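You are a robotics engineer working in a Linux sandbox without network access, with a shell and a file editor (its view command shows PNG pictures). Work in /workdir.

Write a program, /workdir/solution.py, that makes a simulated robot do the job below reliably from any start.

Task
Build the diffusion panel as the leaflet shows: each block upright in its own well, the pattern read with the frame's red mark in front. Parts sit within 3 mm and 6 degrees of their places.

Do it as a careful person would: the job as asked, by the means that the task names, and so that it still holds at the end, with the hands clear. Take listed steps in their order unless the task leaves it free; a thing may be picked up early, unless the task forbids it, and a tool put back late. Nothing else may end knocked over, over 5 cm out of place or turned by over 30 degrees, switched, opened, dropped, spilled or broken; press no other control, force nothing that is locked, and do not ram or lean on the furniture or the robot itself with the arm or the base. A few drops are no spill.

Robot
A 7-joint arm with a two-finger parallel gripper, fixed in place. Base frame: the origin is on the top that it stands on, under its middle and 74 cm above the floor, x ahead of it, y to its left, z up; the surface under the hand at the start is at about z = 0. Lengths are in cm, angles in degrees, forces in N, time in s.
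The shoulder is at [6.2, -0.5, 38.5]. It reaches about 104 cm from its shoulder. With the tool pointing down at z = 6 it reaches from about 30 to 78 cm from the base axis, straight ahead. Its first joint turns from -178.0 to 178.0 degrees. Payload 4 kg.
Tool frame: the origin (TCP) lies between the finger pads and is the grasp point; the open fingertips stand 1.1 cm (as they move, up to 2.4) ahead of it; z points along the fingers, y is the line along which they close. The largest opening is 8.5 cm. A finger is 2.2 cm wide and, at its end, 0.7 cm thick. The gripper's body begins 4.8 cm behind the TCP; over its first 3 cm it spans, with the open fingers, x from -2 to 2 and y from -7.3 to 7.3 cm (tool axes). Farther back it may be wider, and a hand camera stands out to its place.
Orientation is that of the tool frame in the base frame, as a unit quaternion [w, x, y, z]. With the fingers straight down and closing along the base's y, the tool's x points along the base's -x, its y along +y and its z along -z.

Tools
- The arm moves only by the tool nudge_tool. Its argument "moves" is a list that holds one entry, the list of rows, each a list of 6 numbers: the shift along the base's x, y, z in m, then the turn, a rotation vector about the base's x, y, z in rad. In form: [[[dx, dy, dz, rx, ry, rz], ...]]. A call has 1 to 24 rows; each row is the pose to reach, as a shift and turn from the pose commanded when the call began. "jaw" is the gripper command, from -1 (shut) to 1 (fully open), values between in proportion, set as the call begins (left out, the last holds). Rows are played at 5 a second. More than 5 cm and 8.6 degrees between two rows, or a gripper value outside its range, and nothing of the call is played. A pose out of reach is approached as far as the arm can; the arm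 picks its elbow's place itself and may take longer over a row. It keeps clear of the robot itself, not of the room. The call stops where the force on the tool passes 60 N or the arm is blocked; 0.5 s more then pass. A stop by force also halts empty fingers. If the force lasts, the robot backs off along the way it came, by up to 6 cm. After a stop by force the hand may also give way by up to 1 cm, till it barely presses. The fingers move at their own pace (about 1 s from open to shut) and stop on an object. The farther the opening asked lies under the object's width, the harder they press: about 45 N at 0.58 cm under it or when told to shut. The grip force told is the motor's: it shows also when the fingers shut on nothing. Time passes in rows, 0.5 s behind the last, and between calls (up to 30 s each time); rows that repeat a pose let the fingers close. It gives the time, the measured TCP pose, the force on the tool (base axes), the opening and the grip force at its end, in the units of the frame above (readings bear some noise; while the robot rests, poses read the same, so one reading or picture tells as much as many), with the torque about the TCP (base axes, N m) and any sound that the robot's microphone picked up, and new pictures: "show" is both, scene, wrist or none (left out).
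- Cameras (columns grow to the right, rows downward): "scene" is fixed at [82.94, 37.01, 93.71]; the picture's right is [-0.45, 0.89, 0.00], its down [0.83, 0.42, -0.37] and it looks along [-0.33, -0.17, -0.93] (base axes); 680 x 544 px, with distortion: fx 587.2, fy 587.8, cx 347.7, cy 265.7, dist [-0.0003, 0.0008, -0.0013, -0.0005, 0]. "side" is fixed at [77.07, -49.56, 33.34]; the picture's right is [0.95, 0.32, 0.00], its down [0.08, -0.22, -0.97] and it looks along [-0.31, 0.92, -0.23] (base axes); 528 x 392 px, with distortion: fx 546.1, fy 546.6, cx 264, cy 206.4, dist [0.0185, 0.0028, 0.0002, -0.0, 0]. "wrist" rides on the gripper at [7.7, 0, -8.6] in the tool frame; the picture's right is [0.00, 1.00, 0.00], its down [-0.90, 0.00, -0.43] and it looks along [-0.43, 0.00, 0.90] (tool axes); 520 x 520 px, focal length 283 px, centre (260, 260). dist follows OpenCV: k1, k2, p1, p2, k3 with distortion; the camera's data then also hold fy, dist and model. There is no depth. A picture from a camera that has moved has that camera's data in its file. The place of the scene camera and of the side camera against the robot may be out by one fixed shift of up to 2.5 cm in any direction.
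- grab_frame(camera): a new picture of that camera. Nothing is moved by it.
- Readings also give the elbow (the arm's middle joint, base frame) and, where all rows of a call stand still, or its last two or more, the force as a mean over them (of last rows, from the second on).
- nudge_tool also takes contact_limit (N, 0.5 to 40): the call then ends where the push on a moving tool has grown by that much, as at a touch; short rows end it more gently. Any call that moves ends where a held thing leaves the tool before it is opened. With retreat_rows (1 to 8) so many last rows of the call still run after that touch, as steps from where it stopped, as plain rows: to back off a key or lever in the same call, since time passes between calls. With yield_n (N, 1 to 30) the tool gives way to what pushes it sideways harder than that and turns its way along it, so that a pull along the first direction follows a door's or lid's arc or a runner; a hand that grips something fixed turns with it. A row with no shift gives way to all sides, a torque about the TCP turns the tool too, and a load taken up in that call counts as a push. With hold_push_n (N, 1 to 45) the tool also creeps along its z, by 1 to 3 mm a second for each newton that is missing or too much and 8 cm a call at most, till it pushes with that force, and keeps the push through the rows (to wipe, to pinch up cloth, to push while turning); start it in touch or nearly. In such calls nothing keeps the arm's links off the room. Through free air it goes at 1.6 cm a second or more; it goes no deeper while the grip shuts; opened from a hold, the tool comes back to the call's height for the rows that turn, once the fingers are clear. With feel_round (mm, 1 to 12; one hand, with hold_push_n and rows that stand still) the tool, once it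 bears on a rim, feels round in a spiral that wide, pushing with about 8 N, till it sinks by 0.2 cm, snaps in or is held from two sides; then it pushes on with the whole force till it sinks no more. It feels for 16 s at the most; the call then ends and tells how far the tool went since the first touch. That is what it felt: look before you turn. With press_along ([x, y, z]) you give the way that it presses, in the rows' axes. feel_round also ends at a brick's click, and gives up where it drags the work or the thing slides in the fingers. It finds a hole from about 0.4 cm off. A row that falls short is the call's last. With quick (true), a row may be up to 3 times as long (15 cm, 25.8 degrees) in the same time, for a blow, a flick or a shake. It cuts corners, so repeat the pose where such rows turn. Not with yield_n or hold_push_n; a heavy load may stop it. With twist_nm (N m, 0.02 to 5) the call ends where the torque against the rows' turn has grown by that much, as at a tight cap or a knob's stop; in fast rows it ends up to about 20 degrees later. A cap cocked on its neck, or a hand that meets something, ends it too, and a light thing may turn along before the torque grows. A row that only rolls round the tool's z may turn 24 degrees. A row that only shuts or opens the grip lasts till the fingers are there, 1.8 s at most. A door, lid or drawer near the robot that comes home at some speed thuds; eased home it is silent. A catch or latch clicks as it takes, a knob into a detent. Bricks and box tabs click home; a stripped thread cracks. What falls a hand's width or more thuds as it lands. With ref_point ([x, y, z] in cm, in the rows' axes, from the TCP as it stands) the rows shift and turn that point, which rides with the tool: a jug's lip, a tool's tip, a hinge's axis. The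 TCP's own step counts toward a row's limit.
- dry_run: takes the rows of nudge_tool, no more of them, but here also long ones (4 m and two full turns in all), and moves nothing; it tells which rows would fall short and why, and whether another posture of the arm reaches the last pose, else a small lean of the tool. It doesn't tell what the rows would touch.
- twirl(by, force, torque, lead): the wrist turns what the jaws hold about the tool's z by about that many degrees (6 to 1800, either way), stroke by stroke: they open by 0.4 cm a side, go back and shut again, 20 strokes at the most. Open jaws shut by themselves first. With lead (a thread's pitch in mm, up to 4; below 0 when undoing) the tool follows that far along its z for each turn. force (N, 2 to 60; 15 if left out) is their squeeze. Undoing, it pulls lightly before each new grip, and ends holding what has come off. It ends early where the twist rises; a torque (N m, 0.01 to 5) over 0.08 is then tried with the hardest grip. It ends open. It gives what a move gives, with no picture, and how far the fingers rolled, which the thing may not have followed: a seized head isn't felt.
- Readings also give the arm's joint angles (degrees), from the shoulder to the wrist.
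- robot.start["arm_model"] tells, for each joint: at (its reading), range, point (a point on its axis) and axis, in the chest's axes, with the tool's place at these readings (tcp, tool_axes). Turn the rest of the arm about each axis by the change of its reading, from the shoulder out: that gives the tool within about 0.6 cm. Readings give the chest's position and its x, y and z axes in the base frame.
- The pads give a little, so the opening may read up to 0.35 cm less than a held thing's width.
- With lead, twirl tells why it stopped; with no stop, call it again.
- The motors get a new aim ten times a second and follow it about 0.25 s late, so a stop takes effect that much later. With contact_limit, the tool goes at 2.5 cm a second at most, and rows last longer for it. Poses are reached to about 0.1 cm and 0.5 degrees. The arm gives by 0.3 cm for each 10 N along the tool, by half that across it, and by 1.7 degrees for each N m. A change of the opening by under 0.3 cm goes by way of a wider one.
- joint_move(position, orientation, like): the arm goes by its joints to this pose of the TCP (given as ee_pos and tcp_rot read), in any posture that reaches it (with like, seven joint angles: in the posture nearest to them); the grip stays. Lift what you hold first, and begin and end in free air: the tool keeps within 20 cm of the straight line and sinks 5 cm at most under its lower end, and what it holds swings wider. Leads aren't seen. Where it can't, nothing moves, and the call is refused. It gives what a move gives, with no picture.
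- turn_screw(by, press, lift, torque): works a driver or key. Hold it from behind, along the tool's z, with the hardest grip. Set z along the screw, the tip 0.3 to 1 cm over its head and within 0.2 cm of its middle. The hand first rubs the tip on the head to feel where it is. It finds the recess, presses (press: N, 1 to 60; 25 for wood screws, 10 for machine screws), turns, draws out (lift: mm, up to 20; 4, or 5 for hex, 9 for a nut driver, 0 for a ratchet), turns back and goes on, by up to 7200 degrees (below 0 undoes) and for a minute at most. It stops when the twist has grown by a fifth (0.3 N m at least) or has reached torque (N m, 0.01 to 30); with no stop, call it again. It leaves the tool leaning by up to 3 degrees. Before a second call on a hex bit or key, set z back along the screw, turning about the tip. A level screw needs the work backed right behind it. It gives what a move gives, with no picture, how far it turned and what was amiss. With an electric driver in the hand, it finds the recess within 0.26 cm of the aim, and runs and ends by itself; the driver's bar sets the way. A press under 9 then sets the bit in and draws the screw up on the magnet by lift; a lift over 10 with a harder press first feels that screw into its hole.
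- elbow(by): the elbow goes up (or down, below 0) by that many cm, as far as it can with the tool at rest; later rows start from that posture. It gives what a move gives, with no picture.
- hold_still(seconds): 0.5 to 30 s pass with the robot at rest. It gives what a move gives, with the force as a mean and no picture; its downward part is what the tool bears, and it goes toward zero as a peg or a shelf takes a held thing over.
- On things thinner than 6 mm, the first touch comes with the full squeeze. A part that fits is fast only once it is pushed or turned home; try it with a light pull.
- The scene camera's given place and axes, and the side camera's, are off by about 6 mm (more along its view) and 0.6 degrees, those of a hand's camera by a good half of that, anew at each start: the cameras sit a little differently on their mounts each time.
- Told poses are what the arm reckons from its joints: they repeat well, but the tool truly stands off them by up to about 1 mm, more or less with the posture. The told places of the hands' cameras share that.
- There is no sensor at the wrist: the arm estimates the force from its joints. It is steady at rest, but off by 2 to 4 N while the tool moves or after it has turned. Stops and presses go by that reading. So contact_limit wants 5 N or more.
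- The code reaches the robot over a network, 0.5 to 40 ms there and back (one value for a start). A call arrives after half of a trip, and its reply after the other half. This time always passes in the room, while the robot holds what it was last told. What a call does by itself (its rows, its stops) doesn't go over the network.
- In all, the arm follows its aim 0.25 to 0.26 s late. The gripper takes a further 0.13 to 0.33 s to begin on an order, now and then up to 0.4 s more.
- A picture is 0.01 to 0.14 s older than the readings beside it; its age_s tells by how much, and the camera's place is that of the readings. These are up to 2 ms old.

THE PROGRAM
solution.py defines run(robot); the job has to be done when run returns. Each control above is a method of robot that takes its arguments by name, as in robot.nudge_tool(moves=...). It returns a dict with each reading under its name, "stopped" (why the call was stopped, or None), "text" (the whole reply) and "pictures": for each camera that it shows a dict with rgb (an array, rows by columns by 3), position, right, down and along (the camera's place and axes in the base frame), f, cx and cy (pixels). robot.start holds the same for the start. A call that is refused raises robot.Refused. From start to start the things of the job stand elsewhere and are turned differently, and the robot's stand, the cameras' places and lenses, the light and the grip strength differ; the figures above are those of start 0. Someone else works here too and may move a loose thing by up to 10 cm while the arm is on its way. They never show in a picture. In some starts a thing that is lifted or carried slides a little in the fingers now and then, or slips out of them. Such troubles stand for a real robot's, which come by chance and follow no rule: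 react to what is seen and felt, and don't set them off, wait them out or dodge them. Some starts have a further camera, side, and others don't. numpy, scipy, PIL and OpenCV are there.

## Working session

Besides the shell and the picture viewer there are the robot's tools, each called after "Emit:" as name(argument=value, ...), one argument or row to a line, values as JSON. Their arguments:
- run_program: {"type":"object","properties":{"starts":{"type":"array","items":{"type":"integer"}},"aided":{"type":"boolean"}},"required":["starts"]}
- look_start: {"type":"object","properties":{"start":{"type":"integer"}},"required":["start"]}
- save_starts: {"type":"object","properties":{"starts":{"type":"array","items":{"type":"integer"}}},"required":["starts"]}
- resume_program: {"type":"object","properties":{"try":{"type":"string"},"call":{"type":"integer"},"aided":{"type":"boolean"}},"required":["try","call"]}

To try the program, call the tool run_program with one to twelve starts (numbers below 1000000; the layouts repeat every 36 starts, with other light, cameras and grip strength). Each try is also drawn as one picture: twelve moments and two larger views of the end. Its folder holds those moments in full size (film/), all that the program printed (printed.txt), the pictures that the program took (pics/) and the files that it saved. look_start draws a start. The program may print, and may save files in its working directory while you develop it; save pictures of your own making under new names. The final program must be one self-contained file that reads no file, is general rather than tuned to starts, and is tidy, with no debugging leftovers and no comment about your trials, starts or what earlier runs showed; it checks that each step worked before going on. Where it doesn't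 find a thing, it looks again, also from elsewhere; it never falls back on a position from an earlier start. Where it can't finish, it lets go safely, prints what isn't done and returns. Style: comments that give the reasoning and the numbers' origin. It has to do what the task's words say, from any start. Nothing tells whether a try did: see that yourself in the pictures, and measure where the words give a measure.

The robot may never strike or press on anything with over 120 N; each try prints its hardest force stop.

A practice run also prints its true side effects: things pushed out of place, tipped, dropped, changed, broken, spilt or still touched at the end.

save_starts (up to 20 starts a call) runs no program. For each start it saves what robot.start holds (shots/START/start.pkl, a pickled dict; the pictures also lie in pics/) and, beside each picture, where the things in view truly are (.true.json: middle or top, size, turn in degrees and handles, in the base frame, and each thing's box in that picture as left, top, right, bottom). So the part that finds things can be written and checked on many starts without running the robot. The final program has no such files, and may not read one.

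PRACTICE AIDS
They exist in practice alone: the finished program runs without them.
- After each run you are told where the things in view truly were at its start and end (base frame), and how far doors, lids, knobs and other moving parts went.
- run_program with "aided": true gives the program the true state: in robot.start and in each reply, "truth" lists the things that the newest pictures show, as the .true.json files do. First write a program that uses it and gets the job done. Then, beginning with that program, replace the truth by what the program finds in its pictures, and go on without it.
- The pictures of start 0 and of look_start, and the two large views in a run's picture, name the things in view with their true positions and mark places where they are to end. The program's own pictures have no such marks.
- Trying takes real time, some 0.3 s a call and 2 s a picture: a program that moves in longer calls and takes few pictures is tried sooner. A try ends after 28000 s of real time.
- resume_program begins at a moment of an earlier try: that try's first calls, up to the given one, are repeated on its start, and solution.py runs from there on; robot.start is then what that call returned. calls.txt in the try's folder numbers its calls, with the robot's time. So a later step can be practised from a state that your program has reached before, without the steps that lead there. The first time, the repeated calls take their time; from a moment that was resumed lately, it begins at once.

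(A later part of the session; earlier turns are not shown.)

```bash
cd /workdir && ls -la . src dev runs && cat src/p1_model.py
```

```text
.:
total 36
drwxr-xr-x  8 agent agent 4096 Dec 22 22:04 .
drwxr-xr-x 22 root  root  4096 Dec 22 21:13 ..
drwxr-xr-x  2 agent agent 4096 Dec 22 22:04 dev
drwxr-xr-x  2 agent agent 4096 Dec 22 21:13 pics
drwxr-xr-x 18 agent agent 4096 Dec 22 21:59 runs
drwxr-xr-x 38 agent agent 4096 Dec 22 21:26 shots
-rw-r--r--  1 agent agent 3755 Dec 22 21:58 solution.py
drwxr-xr-x  2 agent agent 4096 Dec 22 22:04 src
drwxr-xr-x  3 agent agent 4096 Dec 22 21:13 start0

dev:
total 23988
drwxr-xr-x 2 agent agent    4096 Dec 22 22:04 .
drwxr-xr-x 8 agent agent    4096 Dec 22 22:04 ..
-rw-r--r-- 1 agent agent 2494684 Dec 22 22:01 a.png
-rw-r--r-- 1 agent agent    5943 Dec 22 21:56 aided_probe.py
-rw-r--r-- 1 agent agent 1086531 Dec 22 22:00 b.png
-rw-r--r-- 1 agent agent    2286 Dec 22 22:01 col.py
-rw-r--r-- 1 agent agent     915 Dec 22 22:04 common.py
-rw-r--r-- 1 agent agent    3304 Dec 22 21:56 geo.py
-rw-r--r-- 1 agent agent    3756 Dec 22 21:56 geo2.py
-rw-r--r-- 1 agent agent    1078 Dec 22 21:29 sheet.py
-rw-r--r-- 1 agent agent 3553816 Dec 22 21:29 sheet0.png
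-rw-r--r-- 1 agent agent 3441966 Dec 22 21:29 sheet1.png
-rw-r--r-- 1 agent agent 3493482 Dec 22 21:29 sheet2.png
-rw-r--r-- 1 agent agent 3556171 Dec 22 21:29 sheet3.png
-rw-r--r-- 1 agent agent 3453575 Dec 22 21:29 sheet4.png
-rw-r--r-- 1 agent agent 3416281 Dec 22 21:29 sheet5.png
-rw-r--r-- 1 agent agent     616 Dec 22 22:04 t_scene.py
-rw-r--r-- 1 agent agent     527 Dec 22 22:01 z.py

runs:
total 72
drwxr-xr-x 18 agent agent 4096 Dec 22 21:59 .
drwxr-xr-x  8 agent agent 4096 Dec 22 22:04 ..
drwxr-xr-x  3 agent agent 4096 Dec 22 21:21 002_start1
drwxr-xr-x  4 agent agent 4096 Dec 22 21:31 004_start0
drwxr-xr-x  4 agent agent 4096 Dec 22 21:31 004_start1
drwxr-xr-x  4 agent agent 4096 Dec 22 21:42 005_start0
drwxr-xr-x  4 agent agent 4096 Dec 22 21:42 005_start4
drwxr-xr-x  4 agent agent 4096 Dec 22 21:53 006_start1
drwxr-xr-x  4 agent agent 4096 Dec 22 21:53 006_start12
drwxr-xr-x  4 agent agent 4096 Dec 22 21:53 006_start15
drwxr-xr-x  4 agent agent 4096 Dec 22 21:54 006_start17
drwxr-xr-x  4 agent agent 4096 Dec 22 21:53 006_start2
drwxr-xr-x  4 agent agent 4096 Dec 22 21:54 006_start21
drwxr-xr-x  4 agent agent 4096 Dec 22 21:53 006_start25
drwxr-xr-x  4 agent agent 4096 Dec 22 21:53 006_start3
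drwxr-xr-x  4 agent agent 4096 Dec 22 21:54 006_start35
drwxr-xr-x  4 agent agent 4096 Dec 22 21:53 006_start7
drwxr-xr-x  4 agent agent 4096 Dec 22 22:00 007_start0

src:
total 48
drwxr-xr-x 2 agent agent  4096 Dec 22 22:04 .
drwxr-xr-x 8 agent agent  4096 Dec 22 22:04 ..
-rw-r--r-- 1 agent agent  9562 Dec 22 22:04 p1_model.py
-rw-r--r-- 1 agent agent 28035 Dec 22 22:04 p2_vision.py
"""Build the diffusion panel that the leaflet shows.

The hand camera finds the frame, is calibrated on the frame's grid, reads the leaflet's
"from above" plan and finds the blocks.  The blocks then go in by the leaflet's steps, shortest
first, so that the fingers always work above the neighbours.  A well leaves a block only 0.6 mm a
side, so the held block and the frame are measured in one and the same picture, just over the rim.
Whenever a step doesn't turn out as expected, the place is looked over again and the work is
planned anew from what is there; a fallen block is stood up on the mat first.

Lengths are in cm, angles in radians unless written with DEG, all in the robot's base frame.
"""
import copy
import itertools
from functools import cached_property, lru_cache

import cv2
import numpy as np
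from scipy import ndimage
from scipy.optimize import least_squares
from scipy.spatial.transform import Rotation

DEG = np.pi / 180
UP = np.array([0.0, 0.0, 1.0])

# The kit's measures.  The kinds of block are listed in the order of the leaflet's steps.
KINDS = ("cream", "teal", "orange", "brown")
LENGTHS = (3.0, 5.0, 7.0, 9.0)
SIDE = 3.6                                  # a block's square section
EDGE_RADIUS = 0.1                           # the rounding of its edges
FRAME_SIZE = np.array([23.3, 19.2, 2.5])
ROWS, COLUMNS = 4, 5
PITCH, WELL, WELL_DEPTH = 4.1, 3.72, 1.0
MARK_LENGTH, MARK_OFFSET = 10.0, 9.1        # the red mark, and how far it is from the frame's middle
TABLE_Z = 0.0                               # the top that the robot stands on

# The hand camera's place and its right, down and viewing axes in the tool frame, as specified.
CAMERA_AT = np.array([7.67, 0.0, -8.64])
CAMERA_AXES = np.array([[0.0, 1.0, 0.0], [-0.9028, 0.0, -0.43], [-0.43, 0.0, 0.9028]]).T


class Trouble(Exception):
    """A step didn't turn out as expected; `near` is where to look."""

    def __init__(self, what, near=None):
        super().__init__(what)
        self.near = near


# ------------------------------------------------------------------------------------- geometry

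def unit(v):
    return v / np.maximum(np.linalg.norm(v, axis=-1, keepdims=True), 1e-9)


def turn(rotation_vector):
    return Rotation.from_rotvec(rotation_vector).as_matrix()


def turn_vector(matrix):
    return Rotation.from_matrix(matrix).as_rotvec()


def level(angle):
    """The horizontal unit vector at this angle from the base's x."""
    return np.array([np.cos(angle), np.sin(angle), 0.0])


def bearing(v):
    return np.arctan2(v[1], v[0])


def wrap(angle):
    return (angle + np.pi) % (2 * np.pi) - np.pi


def pointing_down(heading, pitch=0.0):
    """Tool axes with the camera towards `heading`; a positive pitch swings the fingers that way."""
    return turn(UP * heading) @ np.diag([1.0, -1.0, -1.0]) @ turn([0, pitch, 0])


CORNERS = np.array(list(itertools.product((-1, 1), repeat=3)), float)
CUBE_TURNS = np.rint(Rotation.create_group("O").as_matrix())
# A box's 12 edges: the direction of each, and the normals of the two faces that meet there.
EDGE_ALONG, EDGE_FACE_A, EDGE_FACE_B = np.array(
    [(np.eye(3)[k], a * np.eye(3)[k - 1], b * np.eye(3)[k - 2])
     for k in range(3) for a in (-1, 1) for b in (-1, 1)]).transpose(1, 0, 2)


class Box:
    """A cuboid.  Moved copies keep the tag, so they count as the same thing."""
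    tags = itertools.count(1)
    kind = -1

    def __init__(self, centre, axes, half):
        self.centre, self.axes, self.half = (np.array(v, float) for v in (centre, axes, half))
        self.tag = next(Box.tags)

    def at(self, centre, axes):
        other = copy.copy(self)
        other.centre, other.axes = np.array(centre, float), np.array(axes, float)
        return other

    def carried(self, position, axes):
        """This box, given in the frame (position, axes), in base coordinates."""
        return self.at(position + axes @ self.centre, axes @ self.axes)

    def relative_to(self, position, axes):
        return self.at((self.centre - position) @ axes, axes.T @ self.axes)

    def local(self, points):
        return (points - self.centre) @ self.axes

    def world(self, points):
        return np.asarray(points) @ self.axes.T + self.centre

    def corners(self):
        return self.world(CORNERS * self.half)

    def distance(self, points):
        """Distance of points from the surface, negative inside."""
        q = np.abs(self.local(points)) - self.half
        return np.linalg.norm(np.maximum(q, 0), axis=-1) + np.minimum(q.max(-1), 0)

    def skin(self, spacing):
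        """Points all over the surface."""
        ticks = [np.linspace(-1, 1, int(np.ceil(2 * h / spacing)) + 1) for h in self.half]
        grid = np.stack(np.meshgrid(*ticks), -1).reshape(-1, 3)
        return self.world(grid[np.abs(grid).max(1) == 1] * self.half)


class Block(Box):
    """A block; its z runs along its length."""

    def __init__(self, kind, centre, axes):
        super().__init__(centre, axes, (SIDE / 2, SIDE / 2, LENGTHS[kind] / 2))
        self.kind = kind

    @property
    def lean(self):
        return np.arccos(min(abs(self.axes[2, 2]), 1.0))

    def edges(self, eye):
        """Points on the outline as seen from `eye`, its direction there, and the way inward."""
        eye = self.local(eye)
        rows = []
        for along, a, b in zip(EDGE_ALONG, EDGE_FACE_A, EDGE_FACE_B):
            if (eye @ a > self.half @ abs(a)) != (eye @ b > self.half @ abs(b)):
                core = (a + b) * (self.half - EDGE_RADIUS)
                out = unit(np.cross(along, core - eye))
                out *= np.sign(out @ (a + b))
                span = self.half @ along - 0.35
                rows += [(core + EDGE_RADIUS * out + s * along, along, -out)
                         for s in np.linspace(-span, span, int(span * 5) + 2)]
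        return np.array(rows).reshape(-1, 3, 3).transpose(1, 0, 2)


class Frame(Box):
    """The frame.  With the red mark (at -y) in front, x runs to the right, as on the plan."""
    wells = list(itertools.product(range(ROWS), range(COLUMNS)))

    def __init__(self, centre, axes):
        super().__init__(centre, axes, FRAME_SIZE / 2)

    @property
    def mat_z(self):
        return self.centre[2] - self.half[2]

    @staticmethod
    def mouth(well):
        """The middle of a well's opening, in the frame's axes; row 0 is at the back."""
        row, column = well
        return np.array([(column - (COLUMNS - 1) / 2) * PITCH, ((ROWS - 1) / 2 - row) * PITCH,
                         FRAME_SIZE[2] / 2])

    def seat(self, well, kind):
        """Where the middle of a block is once it stands in this well."""
        return self.world(self.mouth(well) + UP * (LENGTHS[kind] / 2 - WELL_DEPTH))

    def edges(self, eye):
        """Points on the top's edges, their direction, and the way onto the lit top."""
        rows = []
        for out in map(level, np.arange(4) * 90 * DEG):
            along = np.cross(UP, out)
            rows += [(self.mouth(well) + out * WELL / 2 + s * along, along, out)
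                     for well in self.wells for s in (-1, 0, 1)]
            span = self.half @ abs(along) - 0.5
            rows += [((out + UP) * self.half + s * along, along, -out)
                     for s in np.linspace(-span, span, 36)
                     if out[1] > -0.5 or abs(s) > MARK_LENGTH / 2 + 0.5]
        return np.array(rows).transpose(1, 0, 2)


def tip_reach(opening):
    """How far the fingertips stand ahead of the TCP: 1.1 open, 2.4 shut, on links of 5.75."""
    return np.sqrt(5.75 ** 2 - (opening / 2 - 0.57) ** 2) - 3.3


def hand_boxes(opening):
    """The outline of the gripper, its camera and the wrist, in the tool frame."""
    pad, tip = opening / 2, tip_reach(opening)
    finger = [(1.1, pad, pad + 0.75, tip - 3.75, tip),                    # pad
              (0.8, pad + 0.75, pad + 1.3, tip - 3.75, tip - 0.45),       # its backing
              (1.95, pad - 0.1, pad + 3.1, tip - 6.0, tip - 3.75),        # knuckle
              (1.95, 1.0, max(6.9, pad + 3.1), -8.5, tip - 6.0)]          # links
    spans = [((-x, x), sorted((s * y0, s * y1)), (z0, z1))
             for x, y0, y1, z0, z1 in finger for s in (-1, 1)]
    spans += [((-2.0, 2.0), (-4.3, 4.3), (-10.0, -4.8)),                  # palm
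              ((-5.5, 3.8), (-3.8, 3.8), (-14.0, -8.5)),                  # body and plug
              ((3.8, 9.8), (-2.2, 2.2), (-12.5, -8.1)),                   # camera on its bracket
              ((-4.0, 7.8), (-4.6, 4.6), (-17.0, -14.0)),                 # flange
              ((-4.6, 4.6), (-4.6, 4.6), (-35.0, -17.0))]                 # wrist
    return [Box(np.mean(s, 1), np.eye(3), np.ptp(s, 1) / 2) for s in spans]


@lru_cache(maxsize=None)
def hand_skin(opening):
    """Points all over the hand, closest together on the pads, which go into the gaps."""
    return np.vstack([box.skin(0.45 if box.half.max() < 1.9 else 1.0 if box.centre[2] > -8 else 1.8)
                      for box in hand_boxes(opening)])


def clearance(points, obstacles, enough=2.0):
    """The least distance of the points from the obstacles and the table, up to `enough`."""
    least = min(enough, points[:, 2].min() - TABLE_Z)
    low, high = points.min(0), points.max(0)
    for box in obstacles:
        extent = np.abs(box.axes) @ box.half + enough
        if np.all(box.centre + extent > low) and np.all(box.centre - extent < high):
            near = points[points[:, 2] < box.centre[2] + extent[2]]
            least = min(least, box.distance(near).min())
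    return least
```

```bash
cd /workdir && cat src/p2_vision.py
```

```text
# ------------------------------------------------------------------------------------- pictures

def ramp(x, zero, one):
    return np.clip((x - zero) / (one - zero), 0, 1)


def hues(rgb, cast=(0.0, 0.0)):
    """ln(R/G) and ln(G/B): shade leaves them alone, and a colour cast only shifts them."""
    logs = np.log(rgb + 4)
    return logs[..., 0] - logs[..., 1] - cast[0], logs[..., 1] - logs[..., 2] - cast[1]


def is_red(rgb):
    a, b = hues(rgb)
    return (a > 0.55) & (b < 0.4 * a)


def block_colours(rgb, cast):
    """How well each pixel suits each kind, from 0 to 1.

    Against the grey mat the hues are about: cream (0.10, 0.25), teal (-0.6, 0.03), orange
    (0.55, 0.72), brown (0.33, 0.27), and bare wood (0.19, 0.36).  Bright light clips first the red
    and then the green, which turns cream into white and orange into yellow.
    """
    a, b = hues(rgb, cast)
    red, green, blue = np.moveaxis(rgb, -1, 0)
    cream = ramp(b, 0.09, 0.14) * ramp(a, -0.14, -0.08) * ramp(a - 0.15 * b, 0.105, 0.075)
    cream = np.maximum(cream * ramp(green, 45, 60), ramp(green, 240, 250))
    cream *= 1 - ramp(red, 245, 252) * ramp(b, 0.26, 0.31)
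    teal = ramp(a, -0.12, -0.22) * ramp(b, 0.32, 0.22)
    orange = ramp(b, 0.33, 0.43) * ramp(b - 0.5 * a, 0.0, 0.1) * ramp(a - 0.25 * b, 0.18, 0.24)
    orange = np.maximum(orange, ramp(red, 245, 252) * ramp(b, 0.4, 0.47) * ramp(green, 218, 205))
    brown = (ramp(a, 0.07, 0.13) * ramp(a, 0.56, 0.48) * ramp(b - 1.2 * a, 0.05, -0.02)
             * ramp(b, 0.5, 0.4) * ramp(b - 0.3 * a, -0.03, 0.03) * ramp(green, 185, 165))
    return np.stack([cream, teal, orange, brown]).astype(np.float32)


def camera_pose(picture):
    axes = np.stack([picture["right"], picture["down"], picture["along"]], 1)
    return np.array(picture["position"], float), turn(turn_vector(axes))


def remounted(pose, error):
    """A camera's pose, shifted and turned in its own axes."""
    position, axes = pose
    return position + axes @ error[:3], axes @ turn(error[3:])


class View:
    """A picture with its camera, and a record of what known things cover which pixels."""

    def __init__(self, picture, opening=None, mount=np.zeros(6), cast=(0.0, 0.0)):
        self.rgb = np.asarray(picture["rgb"], np.float32)
        self.shape = self.rgb.shape[:2]
        self.focal = picture["f"]
        self.middle = np.array([picture["cx"], picture["cy"]]) - 0.5
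        self.told = camera_pose(picture)
        self.eye, self.axes = remounted(self.told, mount)
        self.cast = cast
        self.hand = []
        if opening is not None:
            # The camera's pose is told more finely than the tool's, so the tool's is taken from it.
            tool_axes = self.told[1] @ CAMERA_AXES.T
            self.tool = self.told[0] - tool_axes @ CAMERA_AT, tool_axes
            self.hand = [box.carried(*self.tool) for box in hand_boxes(opening) if box.centre[2] > -8]
        self.cover([])

    @cached_property
    def smooth(self):
        return cv2.GaussianBlur(self.rgb, (0, 0), 0.9)

    @cached_property
    def colours(self):
        return block_colours(self.smooth, self.cast)

    def project(self, points, pose=None):
        eye, axes = pose or (self.eye, self.axes)
        q = (points - eye) @ axes
        return q[..., :2] / np.maximum(q[..., 2:], 0.1) * self.focal + self.middle, q[..., 2]

    def rays(self, pixels):
        """Directions through these pixels, of length 1 along the camera's axis."""
        return (pixels - self.middle) / self.focal @ self.axes[:, :2].T + self.axes[:, 2]

    def index(self, pixels):
        """Flat indices of pixels.  Those outside fall on the border, which counts as hidden."""
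        column, row = (np.clip(pixels[..., k] + 0.5, 0, self.shape[1 - k] - 1).astype(int) for k in (0, 1))
        return row * self.shape[1] + column

    def cover(self, boxes, afresh=True):
        """Draw the hand and these boxes into maps of depth, tag and kind."""
        if afresh:
            self.depth = np.full(self.shape, -np.inf, np.float32)
            self.depth[3:-3, 3:-3] = np.inf
            self.tag, self.kind = np.zeros(self.shape, np.int32), np.full(self.shape, -1, np.int8)
            boxes = self.hand + list(boxes)
        for box in boxes:
            outline, _ = self.project(box.corners())
            u0, v0 = np.clip(outline.min(0), 0, self.shape[::-1]).astype(int)
            u1, v1 = np.clip(outline.max(0) + 2, 0, self.shape[::-1]).astype(int)
            u = ((np.arange(u0, u1) - self.middle[0]) / self.focal).astype(np.float32)
            v = ((np.arange(v0, v1) - self.middle[1]) / self.focal).astype(np.float32)[:, None]
            enter, leave = 0.0, np.inf
            for way, start, half in zip((box.axes.T @ self.axes).tolist(), box.local(self.eye).tolist(),
                                        box.half.tolist()):
                with np.errstate(divide="ignore", invalid="ignore"):
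                    pace = 1 / (u * way[0] + v * way[1] + way[2])
                    enter = np.maximum(enter, -start * pace - half * abs(pace))
                    leave = np.minimum(leave, -start * pace + half * abs(pace))
            patch = np.s_[v0:v1, u0:u1]
            hit = (enter < leave) & (enter < self.depth[patch])
            self.depth[patch][hit] = enter[hit]
            self.tag[patch][hit], self.kind[patch][hit] = box.tag, box.kind

    def sees(self, index, depth, thing=None):
        """Whether nothing known, other than the thing itself, stands before these points."""
        clear = self.depth.ravel()[index] > depth - 0.4
        return clear if thing is None else clear | (self.tag.ravel()[index] == thing.tag)

    def flatten(self, sheet, scale):
        """The picture laid onto a box's middle plane (x to the right, y up), and where it is valid."""
        width, height = (2 * sheet.half[:2] * scale).astype(int)
        grid = np.stack(np.meshgrid(np.arange(width), np.arange(height)), -1)
        pixels, depth = self.project(on_sheet(sheet, grid, scale))
        return resample(self.smooth, pixels, cv2.INTER_LINEAR), self.sees(self.index(pixels), depth, sheet)


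def resample(image, pixels, method=cv2.INTER_CUBIC):
    return cv2.remap(image, pixels.astype(np.float32), None, method)


def on_sheet(sheet, pixels, scale):
    """Where the pixels of a flattened picture lie."""
    offset = (np.asarray(pixels) / scale - sheet.half[:2]) * [1, -1]
    return sheet.centre + offset @ sheet.axes[:, :2].T


def patches(mask, sheet, scale):
    """A flattened mask's patches, largest first: the rectangle round each (long side x), its area."""
    contours, _ = cv2.findContours(mask.astype(np.uint8), cv2.RETR_EXTERNAL, cv2.CHAIN_APPROX_SIMPLE)
    for contour in sorted(contours, key=cv2.contourArea, reverse=True):
        area = cv2.contourArea(contour) / scale ** 2
        if area > 1:
            points = on_sheet(sheet, cv2.boxPoints(cv2.minAreaRect(contour)), scale)
            short, long = sorted((points[1] - points[0], points[2] - points[1]), key=np.linalg.norm)
            normal = sheet.axes[:, 2]
            axes = np.stack([unit(long), np.cross(normal, unit(long)), normal], 1)
            yield Box(points.mean(0), axes, (np.linalg.norm(long) / 2, np.linalg.norm(short) / 2, 0)), area


def opened(mask, size):
    return cv2.morphologyEx(mask.astype(np.uint8), cv2.MORPH_OPEN, np.ones((size, size), np.uint8))


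# -------------------------------------------------------------------- fitting boxes to pictures

def trace(view, thing, reach):
    """Find the thing's edges in the picture, up to `reach` pixels from where they should be.

    Gives, for each edge point in view: the point, the edge's inward normal in the picture, and how
    far along that the edge was found (nan if there is none).
    """
    points, along, inward = thing.edges(view.eye)
    points, along, inward = thing.world(points), along @ thing.axes.T, inward @ thing.axes.T
    pixels, depth = view.project(points)
    tangent = unit(view.project(points + 0.01 * along)[0] - pixels)
    normal = tangent[:, ::-1] * [1, -1]
    normal *= np.sign(((view.project(points + 0.01 * inward)[0] - pixels) * normal).sum(1))[:, None]
    is_block = thing.kind >= 0
    seen = np.isfinite(view.depth.ravel()[view.index(pixels)].clip(max=0))
    for shift in (2.5, 5) if is_block else (-3, 3):
        seen &= view.sees(view.index(pixels + shift * normal), depth, thing)
    points, pixels, tangent, normal = points[seen], pixels[seen], tangent[seen], normal[seen]
    if not len(points):
        return points, normal, np.zeros(0)

    # Profiles across the edge in half pixels; averaging along the edge takes out the grain.
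    steps = np.arange(-reach - 1, reach + 1.1, 0.5)
    across = pixels[:, None] + normal[:, None] * steps[:, None]
    profile = np.mean([resample(view.rgb, across + s * tangent[:, None]) for s in range(-2, 3)], 0)
    rise = profile[:, 2:] - profile[:, :-2]
    slope = np.sqrt((rise ** 2).mean(2)) if is_block else rise.mean(2)
    before, peak, after = slope[:, :-2], slope[:, 1:-1], slope[:, 2:]
    merit = ((peak > 2.5) & (peak >= before) & (peak > after)) * abs(peak) / (abs(peak) + 12)
    merit *= np.exp(-0.5 * (steps[2:-2] / reach) ** 2)
    if is_block:
        inner, outer = (resample(view.colours[thing.kind], across[:, 2:-2] + s * normal[:, None],
                                 cv2.INTER_LINEAR) for s in (2.5, -2.5))
        merit *= 0.15 + inner * (1 - 0.6 * outer)
    best = np.arange(len(points)), merit.argmax(1)
    bend = np.minimum(before[best] - 2 * peak[best] + after[best], -1e-6)
    offset = steps[2:-2][best[1]] + 0.25 * (before[best] - after[best]) / bend
    return points, normal, np.where(merit[best] > 0, offset, np.nan)


def fit(thing, views, play, reaches=(5, 3, 2), axes=np.eye(3)):
    """Move the thing until its edges lie on those in the pictures.

    `play` tells how far it may well be off: three shifts and three turns, in the given axes.
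    """
    basis = np.kron(np.eye(2), axes) * play
    moved = np.zeros(6)
    start = thing
    for reach in reaches:
        slopes, offsets = [], []
        for view in views:
            points, normal, offset = trace(view, thing, reach)
            found = np.isfinite(offset)
            q, normal = (points[found] - view.eye) @ view.axes, normal[found]
            pull = np.c_[normal, -(normal * q[:, :2]).sum(1) / q[:, 2]] * view.focal / q[:, 2:] @ view.axes.T
            slopes.append(np.c_[pull, np.cross(points[found] - thing.centre, pull)] @ basis)
            offsets.append(offset[found])
        slopes, offsets = np.vstack(slopes), np.concatenate(offsets)
        step = np.zeros(6)
        for softness in np.geomspace(reach, 0.2 * reach, 6):    # stray edges count less and less
            weighted = slopes.T / (1 + ((offsets - slopes @ step) / softness) ** 2)
            step = np.linalg.solve(weighted @ slopes + np.eye(6), weighted @ offsets - moved)
        moved += step
        change = basis @ moved
        thing = start.at(start.centre + change[:3], turn(change[3:]) @ start.axes)
    return thing


def support(thing, views, tolerance=1.2):
    """The share of the thing's edge points that have an edge on them, and how many are in view."""
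    offsets = np.concatenate([trace(view, thing, np.ceil(tolerance))[2] for view in views])
    return np.sum(np.abs(offsets) < tolerance) / max(len(offsets), 1), len(offsets)


def match(block, centres, axes, views, margin):
    """For many poses at once: how much of the block has its colour, and how well that ends at its outline."""
    face_a, face_b = np.repeat(EDGE_FACE_A, 3, 0), np.repeat(EDGE_FACE_B, 3, 0)
    spots = (EDGE_ALONG[:, None] * np.array([-0.75, 0, 0.75])[:, None]).reshape(-1, 3) * block.half
    inner, outer = (centres[:, None] + (spots + (face_a + face_b) * (block.half + s * margin))
                    @ axes.transpose(0, 2, 1) for s in (-1, 1))
    sums = np.zeros((4, len(centres)))
    for view in views:
        eye = np.einsum("ni,nij->nj", view.eye - centres, axes)
        on_outline = (eye @ face_a.T > abs(face_a) @ block.half) != (eye @ face_b.T > abs(face_b) @ block.half)
        pixels, depth = view.project(inner)
        i, o = view.index(pixels), view.index(view.project(outer)[0])
        colour, rgb = view.colours[block.kind].ravel(), view.smooth.reshape(-1, 3)
        # Pixels of another block of the same colour tell nothing about this one.
        twin_i, twin_o = ((view.kind.ravel()[k] == block.kind) & (view.tag.ravel()[k] != block.tag) for k in (i, o))
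        seen = view.sees(i, depth, block) & ~twin_i
        on_outline &= seen & ~twin_o
        alike = 0.4 + 0.6 * ramp(np.abs(rgb[i] - rgb[o]).max(-1), 35, 10)
        sums += [(seen * colour[i]).sum(1), seen.sum(1),
                 (on_outline * (colour[i] - colour[o] * alike)).sum(1), on_outline.sum(1)]
    # The added counts keep a pose that is mostly hidden from scoring well.
    return sums[0] / (sums[1] + 1), sums[2] / (sums[3] + 2)


def settle(block, centres, axes, views, play, frame_axes=np.eye(3), rounds=8):
    """Breed the given poses, within `play`, into the one that matches the colours best."""
    rng = np.random.default_rng(0)
    count = min(len(centres), 400)
    for scale in np.geomspace(1, 0.12, rounds):
        fill, outline = match(block, centres, axes, views, 0.1 + 0.5 * scale * min(1, max(play[:3])))
        best = np.argsort(-(fill + outline))[:count // 10]
        parents = np.resize(best, count)
        jitter = rng.normal(size=(count, 6)) * play * scale
        jitter[:len(best)] = 0
        centres = centres[parents] + jitter[:, :3] @ frame_axes.T
        axes = turn(jitter[:, 3:] @ frame_axes.T) @ axes[parents]
    return block.at(centres[0], axes[0])


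def credit(block, views, tolerance=1.2):
    """How far the pictures bear a block out, from 0 to 1; None if they hardly show the place."""
    share, count = support(block, views, tolerance)
    if count < 12:
        return None
    fill, _ = match(block, block.centre[None], block.axes[None], views, 0.4)
    return share * ramp(fill[0], 0.3, 0.7)


# What a fit may change: of a thing that stands on a known level, and of one that may lie anyhow.
STANDING = np.array([1.0, 1.0, 0.05, 0.001, 0.001, 0.3])
ANYHOW = np.array([1.0, 1.0, 1.0, 0.4, 0.4, 0.4])
BELIEVED = 0.62     # true poses have nearly all of their outline on edges, false ones under half


# ------------------------------------------------------------------------------- finding things

def find_frame(view, mat_z=TABLE_Z + 0.5):
    """The frame, from a red bar of the mark's size that has the grid of wells beside it."""
    scale = 5
    middle = view.eye - view.axes[:, 2] * view.eye[2] / min(view.axes[2, 2], -0.3)
    ground = Box((*middle[:2], mat_z + FRAME_SIZE[2]), np.eye(3), (70, 70, 0))
    rgb, valid = view.flatten(ground, scale)
    best, best_share = None, 0.55
    for bar, _ in patches(opened(is_red(rgb) & valid, 2), ground, scale):
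        if abs(2 * bar.half[0] - MARK_LENGTH) > 1.5 or bar.half[1] > 1.6:
            continue
        pixel = view.project(bar.centre)[1] / view.focal
        for axes in (bar.axes, bar.axes * [-1, -1, 1]):
            frame = Frame(bar.centre + axes @ [0, MARK_OFFSET, -FRAME_SIZE[2] / 2], axes)
            reaches = np.ceil([0.9 / pixel, 0.6 / pixel, 3, 2])
            frame = fit(frame, [view], np.array([1, 1, 1, 0.01, 0.01, 0.1]), reaches)
            share, count = support(frame, [view])
            if count > 150 and share > best_share:
                best, best_share = frame, share
    return best and best.at(best.centre, turn(UP * bearing(best.axes[:, 0])))


def colour_cast(view, frame):
    """The hues of the grey mat round the frame."""
    ring = Box(frame.centre - UP * frame.half[2], frame.axes, (*(frame.half[:2] + 3), 0)).skin(0.5)
    pixels, depth = view.project(ring[frame.distance(ring) > 1.5])
    index = view.index(pixels)
    a, b = hues(view.smooth.reshape(-1, 3)[index[view.sees(index, depth)]])
    grey = np.hypot(a, b) < np.percentile(np.hypot(a, b), 20) + 0.08
    return np.median(a[grey]), np.median(b[grey])


def find_mat(views, frame):
    """The grey rectangle that the frame stands on."""
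    scale = 2
    ground = Box((*frame.centre[:2], frame.mat_z), np.eye(3), (65, 65, 0))
    votes = 0
    for view in views:
        rgb, valid = view.flatten(ground, scale)
        grey = (np.hypot(*hues(rgb, view.cast)) < 0.1) & (rgb[..., 1] > 50)
        votes = votes + valid * np.where(grey, 2, -1)
    for mat, _ in patches(opened(votes > 0, 5), ground, scale):
        if mat.distance(ground.centre) < 1:
            return Box((*mat.centre[:2], frame.mat_z - 1), mat.axes, (*mat.half[:2], 1))
    return None


def calibrate(views, frame):
    """The hand camera's error on its mount, and the frame's pose, from views of the frame.

    Turning the hand round tells the camera's sideways error from the frame's place, and leaning it
    tells the error in height.  Each view may also be off by the arm's own error.
    """
    sightings = []
    for view in views:
        own = fit(frame, [view], np.array([1, 1, 1, 0.02, 0.02, 0.05]), (11, 7, 3, 2))
        points, normal, offset = trace(view, own, 2)
        good = np.abs(offset) < 0.8
        if good.sum() > max(100, 0.5 * len(good)):
            found = view.project(points[good])[0] + normal[good] * offset[good, None]
            sightings.append((view, own.local(points[good]), normal[good], found))
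    if len(sightings) < 4:
        return None
    # Expected sizes of the errors: the mount's and the arm's, as specified.
    expected = np.r_[[0.4] * 3, [0.6 * DEG] * 3, np.tile([0.04] * 3 + [0.06 * DEG] * 3, len(sightings))]

    def misfit(x):
        placed, errors = frame.at(x[:3], turn(UP * x[3])), (x[4:] * expected).reshape(-1, 6)
        parts = [((view.project(placed.world(points), remounted(view.told, errors[0] + own))[0] - found)
                  * normal).sum(1) / 0.5 for (view, points, normal, found), own in zip(sightings, errors[1:])]
        return np.concatenate(parts + [x[4:]])

    x = least_squares(misfit, np.r_[frame.centre, bearing(frame.axes[:, 0]), 0 * expected], method="lm").x
    if np.abs(x[10:]).max() > 8:    # the views disagree: the frame was moved between them
        return None
    return x[4:10] * expected[:6], frame.at(x[:3], turn(UP * x[3]))


def is_paper(rgb, valid, cast):
    """Neutral pixels that are about as bright as the brightest such."""
    neutral = valid & ((np.hypot(*hues(rgb, cast)) < 0.14) | (rgb.min(-1) > 235))
    return neutral & (rgb[..., 1] > 0.6 * np.percentile(rgb[..., 1] * neutral, 98))


def printed_points(views):
    """Points of print on white paper, triangulated between pairs of views."""
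    sift, features, points = cv2.SIFT_create(), [], [np.zeros((0, 3))]
    for view in views:
        free = view.depth == np.inf
        near_paper = cv2.blur(is_paper(view.smooth, free, view.cast).astype(np.float32), (41, 41)) > 0.1
        keys, looks = sift.detectAndCompute(view.rgb[..., 1].astype(np.uint8), (near_paper & free).astype(np.uint8))
        if len(keys) > 10:
            features.append((view.eye, unit(view.rays(np.array([k.pt for k in keys]))), looks))
    for (eye_a, rays_a, looks_a), (eye_b, rays_b, looks_b) in itertools.combinations(features, 2):
        pairs = cv2.BFMatcher(crossCheck=True).match(looks_a, looks_b)
        a, b = rays_a[[m.queryIdx for m in pairs]], rays_b[[m.trainIdx for m in pairs]]
        cross = np.cross(a, b)
        sine2 = (cross ** 2).sum(1) + 1e-12
        on_a = eye_a + a * ((np.cross(eye_b - eye_a, b) * cross).sum(1) / sine2)[:, None]
        on_b = eye_b + b * ((np.cross(eye_b - eye_a, a) * cross).sum(1) / sine2)[:, None]
        points.append((on_a + on_b)[(sine2 > 0.04) & (np.linalg.norm(on_a - on_b, axis=1) < 0.7)] / 2)
    return np.vstack(points)


def find_leaflet(views, frame):
    """The leaflet as a thin box (x to the right, y up the page): a leaning plane full of print."""
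    points = printed_points(views)
    points = points[(points[:, 2] > TABLE_Z + 1.5) & (np.linalg.norm(points - frame.centre, axis=1) < 55)]
    if len(points) < 20:
        return None
    rng, best = np.random.default_rng(0), points[:0]
    for p, q, r in points[rng.integers(len(points), size=(1500, 3))]:
        normal = unit(np.cross(q - p, r - p))
        on_plane = np.abs((points - p) @ normal) < 0.35
        if 0.05 < abs(normal[2]) < 0.9 and on_plane.sum() > len(best):
            best = points[on_plane]
    if len(best) < 20:
        return None
    middle = best.mean(0)
    normal = np.linalg.svd(best - middle, full_matrices=False)[2][2]
    normal *= np.sign(normal[2])
    right = unit(np.cross(UP, normal))
    axes = np.stack([right, np.cross(normal, right), normal], 1)
    foot = middle - axes[:, 1] * (middle[2] - TABLE_Z) / axes[2, 1]
    plane, scale, votes = Box(foot + 22 * axes[:, 1], axes, (45, 22, 0)), 4, 0
    for view in views:
        rgb, valid = view.flatten(plane, scale)
        votes = votes + 2 * is_paper(rgb, valid, view.cast) - valid
    page = cv2.morphologyEx((votes > 0).astype(np.uint8), cv2.MORPH_CLOSE, np.ones((5, 5), np.uint8))
    labels, count = ndimage.label(opened(page, 3))
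    if not count:
        return None
    rows, columns = np.nonzero(labels == np.bincount(labels.ravel())[1:].argmax() + 1)
    (left, _, _), (right, top, _) = np.percentile(
        (on_sheet(plane, np.c_[columns, rows], scale) - foot) @ axes, (0.2, 99.8), axis=0)
    top = max(top, (right - left) / np.sqrt(2))     # the hand may hide its top: at least an A-size sheet
    return Box(foot + axes @ [(left + right) / 2, top / 2, 0], axes, ((right - left) / 2 + 0.3, top / 2 + 0.3, 0.2))


def read_plan(view, leaflet):
    """The kind of block for each well, from the drawing "from above"; None if it isn't clear.

    That drawing is the only solid rectangle of the frame's proportions on the page.
    """
    scale = 12
    rgb, valid = view.flatten(leaflet, scale)
    ink = opened(~is_paper(rgb, valid, view.cast), 7)
    ink[:, :8] = ink[:, -8:] = ink[:8] = ink[-8:] = 0       # what lies beyond the page's edge

    def spots(drawing, place, spread):
        """Pixels round a place that is given in the real frame's measures."""
        grid = np.stack(np.meshgrid(*(np.linspace(-s, s, 7) for s in spread), 0), -1).reshape(-1, 3)
        points = drawing.world((grid + [*place[:2], 0]) * drawing.half / (FRAME_SIZE / 2))
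        return view.smooth.reshape(-1, 3)[view.index(view.project(points)[0])]

    for drawing, area in patches(ink, leaflet, scale):
        width, height = 2 * drawing.half[:2]
        if width < 5 or area < 0.9 * width * height or abs(width / height - FRAME_SIZE[0] / FRAME_SIZE[1]) > 0.1:
            continue
        # Turn the drawing so that its red mark is in front, like the frame's own axes.
        sides = [drawing, drawing.at(drawing.centre, drawing.axes * [-1, -1, 1])]
        redness = [np.percentile(np.subtract(*hues(spots(side, (0, -MARK_OFFSET), (4, 0.5)), view.cast)), 80)
                   for side in sides]
        if max(redness) < min(redness) + 0.25:
            continue
        drawing, plan = sides[np.argmax(redness)], {}
        cells = np.array([np.median(spots(drawing, Frame.mouth(well), (1, 1)), 0) for well in Frame.wells])
        # The print's colours, as hues and as log brightness against the lightest cell.
        inks = np.array([(0.08, 0.3, 0.0), (-0.7, 0.05, -0.45), (0.55, 0.75, -0.45), (0.28, 0.2, -1.15)])
        looks = np.c_[np.transpose(hues(cells, view.cast)), np.log((cells[:, 1] + 4) / (cells[:, 1].max() + 4))]
        for well, look in zip(Frame.wells, looks):
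            gaps = np.linalg.norm((inks - look) * [1, 1, 0.6], axis=1)
            if gaps.min() < 0.7 * np.sort(gaps)[1]:
                plan[well] = int(gaps.argmin())
        if len(plan) == len(Frame.wells):
            return plan
    return None


def best_way_up(block, views):
    """Fit a block freely.  The shortest is nearly a cube, so each of its axes is tried as its length."""
    swaps = range(3) if abs(LENGTHS[block.kind] - SIDE) < 1 else [0]
    fits = [fit(block.at(block.centre, np.roll(block.axes, k, 1)), views, ANYHOW, (5, 4, 3, 2)) for k in swaps]
    return max(fits, key=lambda b: support(b, views, 0.7)[0])


def find_blocks(views, wanted, area, others, standing):
    """Find up to wanted[kind] more blocks over `area`: standing on it, or else lying anyhow.

    Places whose pixels have a block's colour in all views, and belong to no known block, are the
    seeds; round each, many poses are tried.  The views must be covered with the known things.
    """
    floor, rng, found = area.centre[2] + area.half[2], np.random.default_rng(0), []
    ticks = [np.arange(-h, h, 0.8) for h in area.half[:2]] + [area.half[2] + np.arange(0.3, 14.5, 0.8)]
    grid = area.world(np.stack(np.meshgrid(*ticks, indexing="ij"), -1))
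    free = np.ones(grid.shape[:3], bool)
    for box in others:
        free &= box.distance(grid) > 0.5
    projected = [(view.index(pixels), depth) for view in views for pixels, depth in [view.project(grid)]]
    for kind in reversed(range(len(KINDS))):        # the tall ones first, as they hide the others
        if wanted[kind] <= 0:
            continue
        shown = votes = 0
        for view, (index, depth) in zip(views, projected):
            seen = view.sees(index, depth) & (view.kind.ravel()[index] != kind)
            shown, votes = shown + seen, votes + seen * view.colours[kind].ravel()[index]
        solid = free * ramp(votes / (shown + 0.3), 0.55, 0.85) * (shown >= (1 if standing else 2))
        if standing:
            solid = solid[:, :, :int(LENGTHS[kind] / 0.8)].mean(2, keepdims=True)
        places, missing, failures = grid[:, :, :solid.shape[2]], wanted[kind], 0
        while missing and failures < 5:
            bulk = ndimage.uniform_filter(solid, 3)
            if bulk.max() < 0.35:
                break
            seed = places.reshape(-1, 3)[bulk.argmax()]
            block = Block(kind, (*seed[:2], floor + LENGTHS[kind] / 2) if standing else seed, np.eye(3))
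            if standing:
                play = np.array([0.5, 0.5, 0, 0, 0, 0.2])
                axes = turn(UP * rng.uniform(0, 90 * DEG, (150, 1)))
                centres = block.centre + rng.normal(size=(150, 3)) * play[:3]
                block = fit(settle(block, centres, axes, views, play, rounds=5), views, STANDING, (3, 2, 2))
            else:
                flat = turn(UP * rng.uniform(0, 90 * DEG, (1200, 1))) @ np.tile(CUBE_TURNS, (50, 1, 1))
                tries = [settle(block, seed + rng.normal(size=(1200, 3)) * LENGTHS[kind] / 6, axes, views,
                                0.7 * ANYHOW, rounds=12) for axes in (flat, Rotation.random(1200, rng).as_matrix())]
                block = max((best_way_up(b, views) for b in tries), key=lambda b: credit(b, views, 0.8) or 0)
            if (credit(block, views) or 0) > BELIEVED and clearance(block.skin(0.9), others + found) > -1.2:
                found.append(block)
                missing -= 1
                for view in views:
                    view.cover([block], afresh=False)
                solid = solid * (block.distance(places) > 0.8)
            else:
                failures += 1
                solid = solid * (np.linalg.norm(places - seed, axis=-1) > 1.8)
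    return found


def find_held(view, block):
    """The held block as it now sits.  The pads fix its y; along them it may slide and swing."""
    axes = view.tool[1]
    slid = settle(block, np.tile(block.centre, (200, 1)), np.tile(block.axes, (200, 1, 1)), [view],
                  np.array([0.3, 0.02, 0.4, 0, 0.06, 0]), axes)
    play = np.array([0.5, 0.1, 0.5, 0.003, 0.03, 0.01])
    fits = [fit(start, [view], play, (6, 3, 2), axes) for start in (block, slid)]
    credits = [credit(b, [view], 0.9) or 0 for b in fits]
    best = int(credits[1] > credits[0] + 0.04)
    return fits[best] if credits[best] > BELIEVED else None
```

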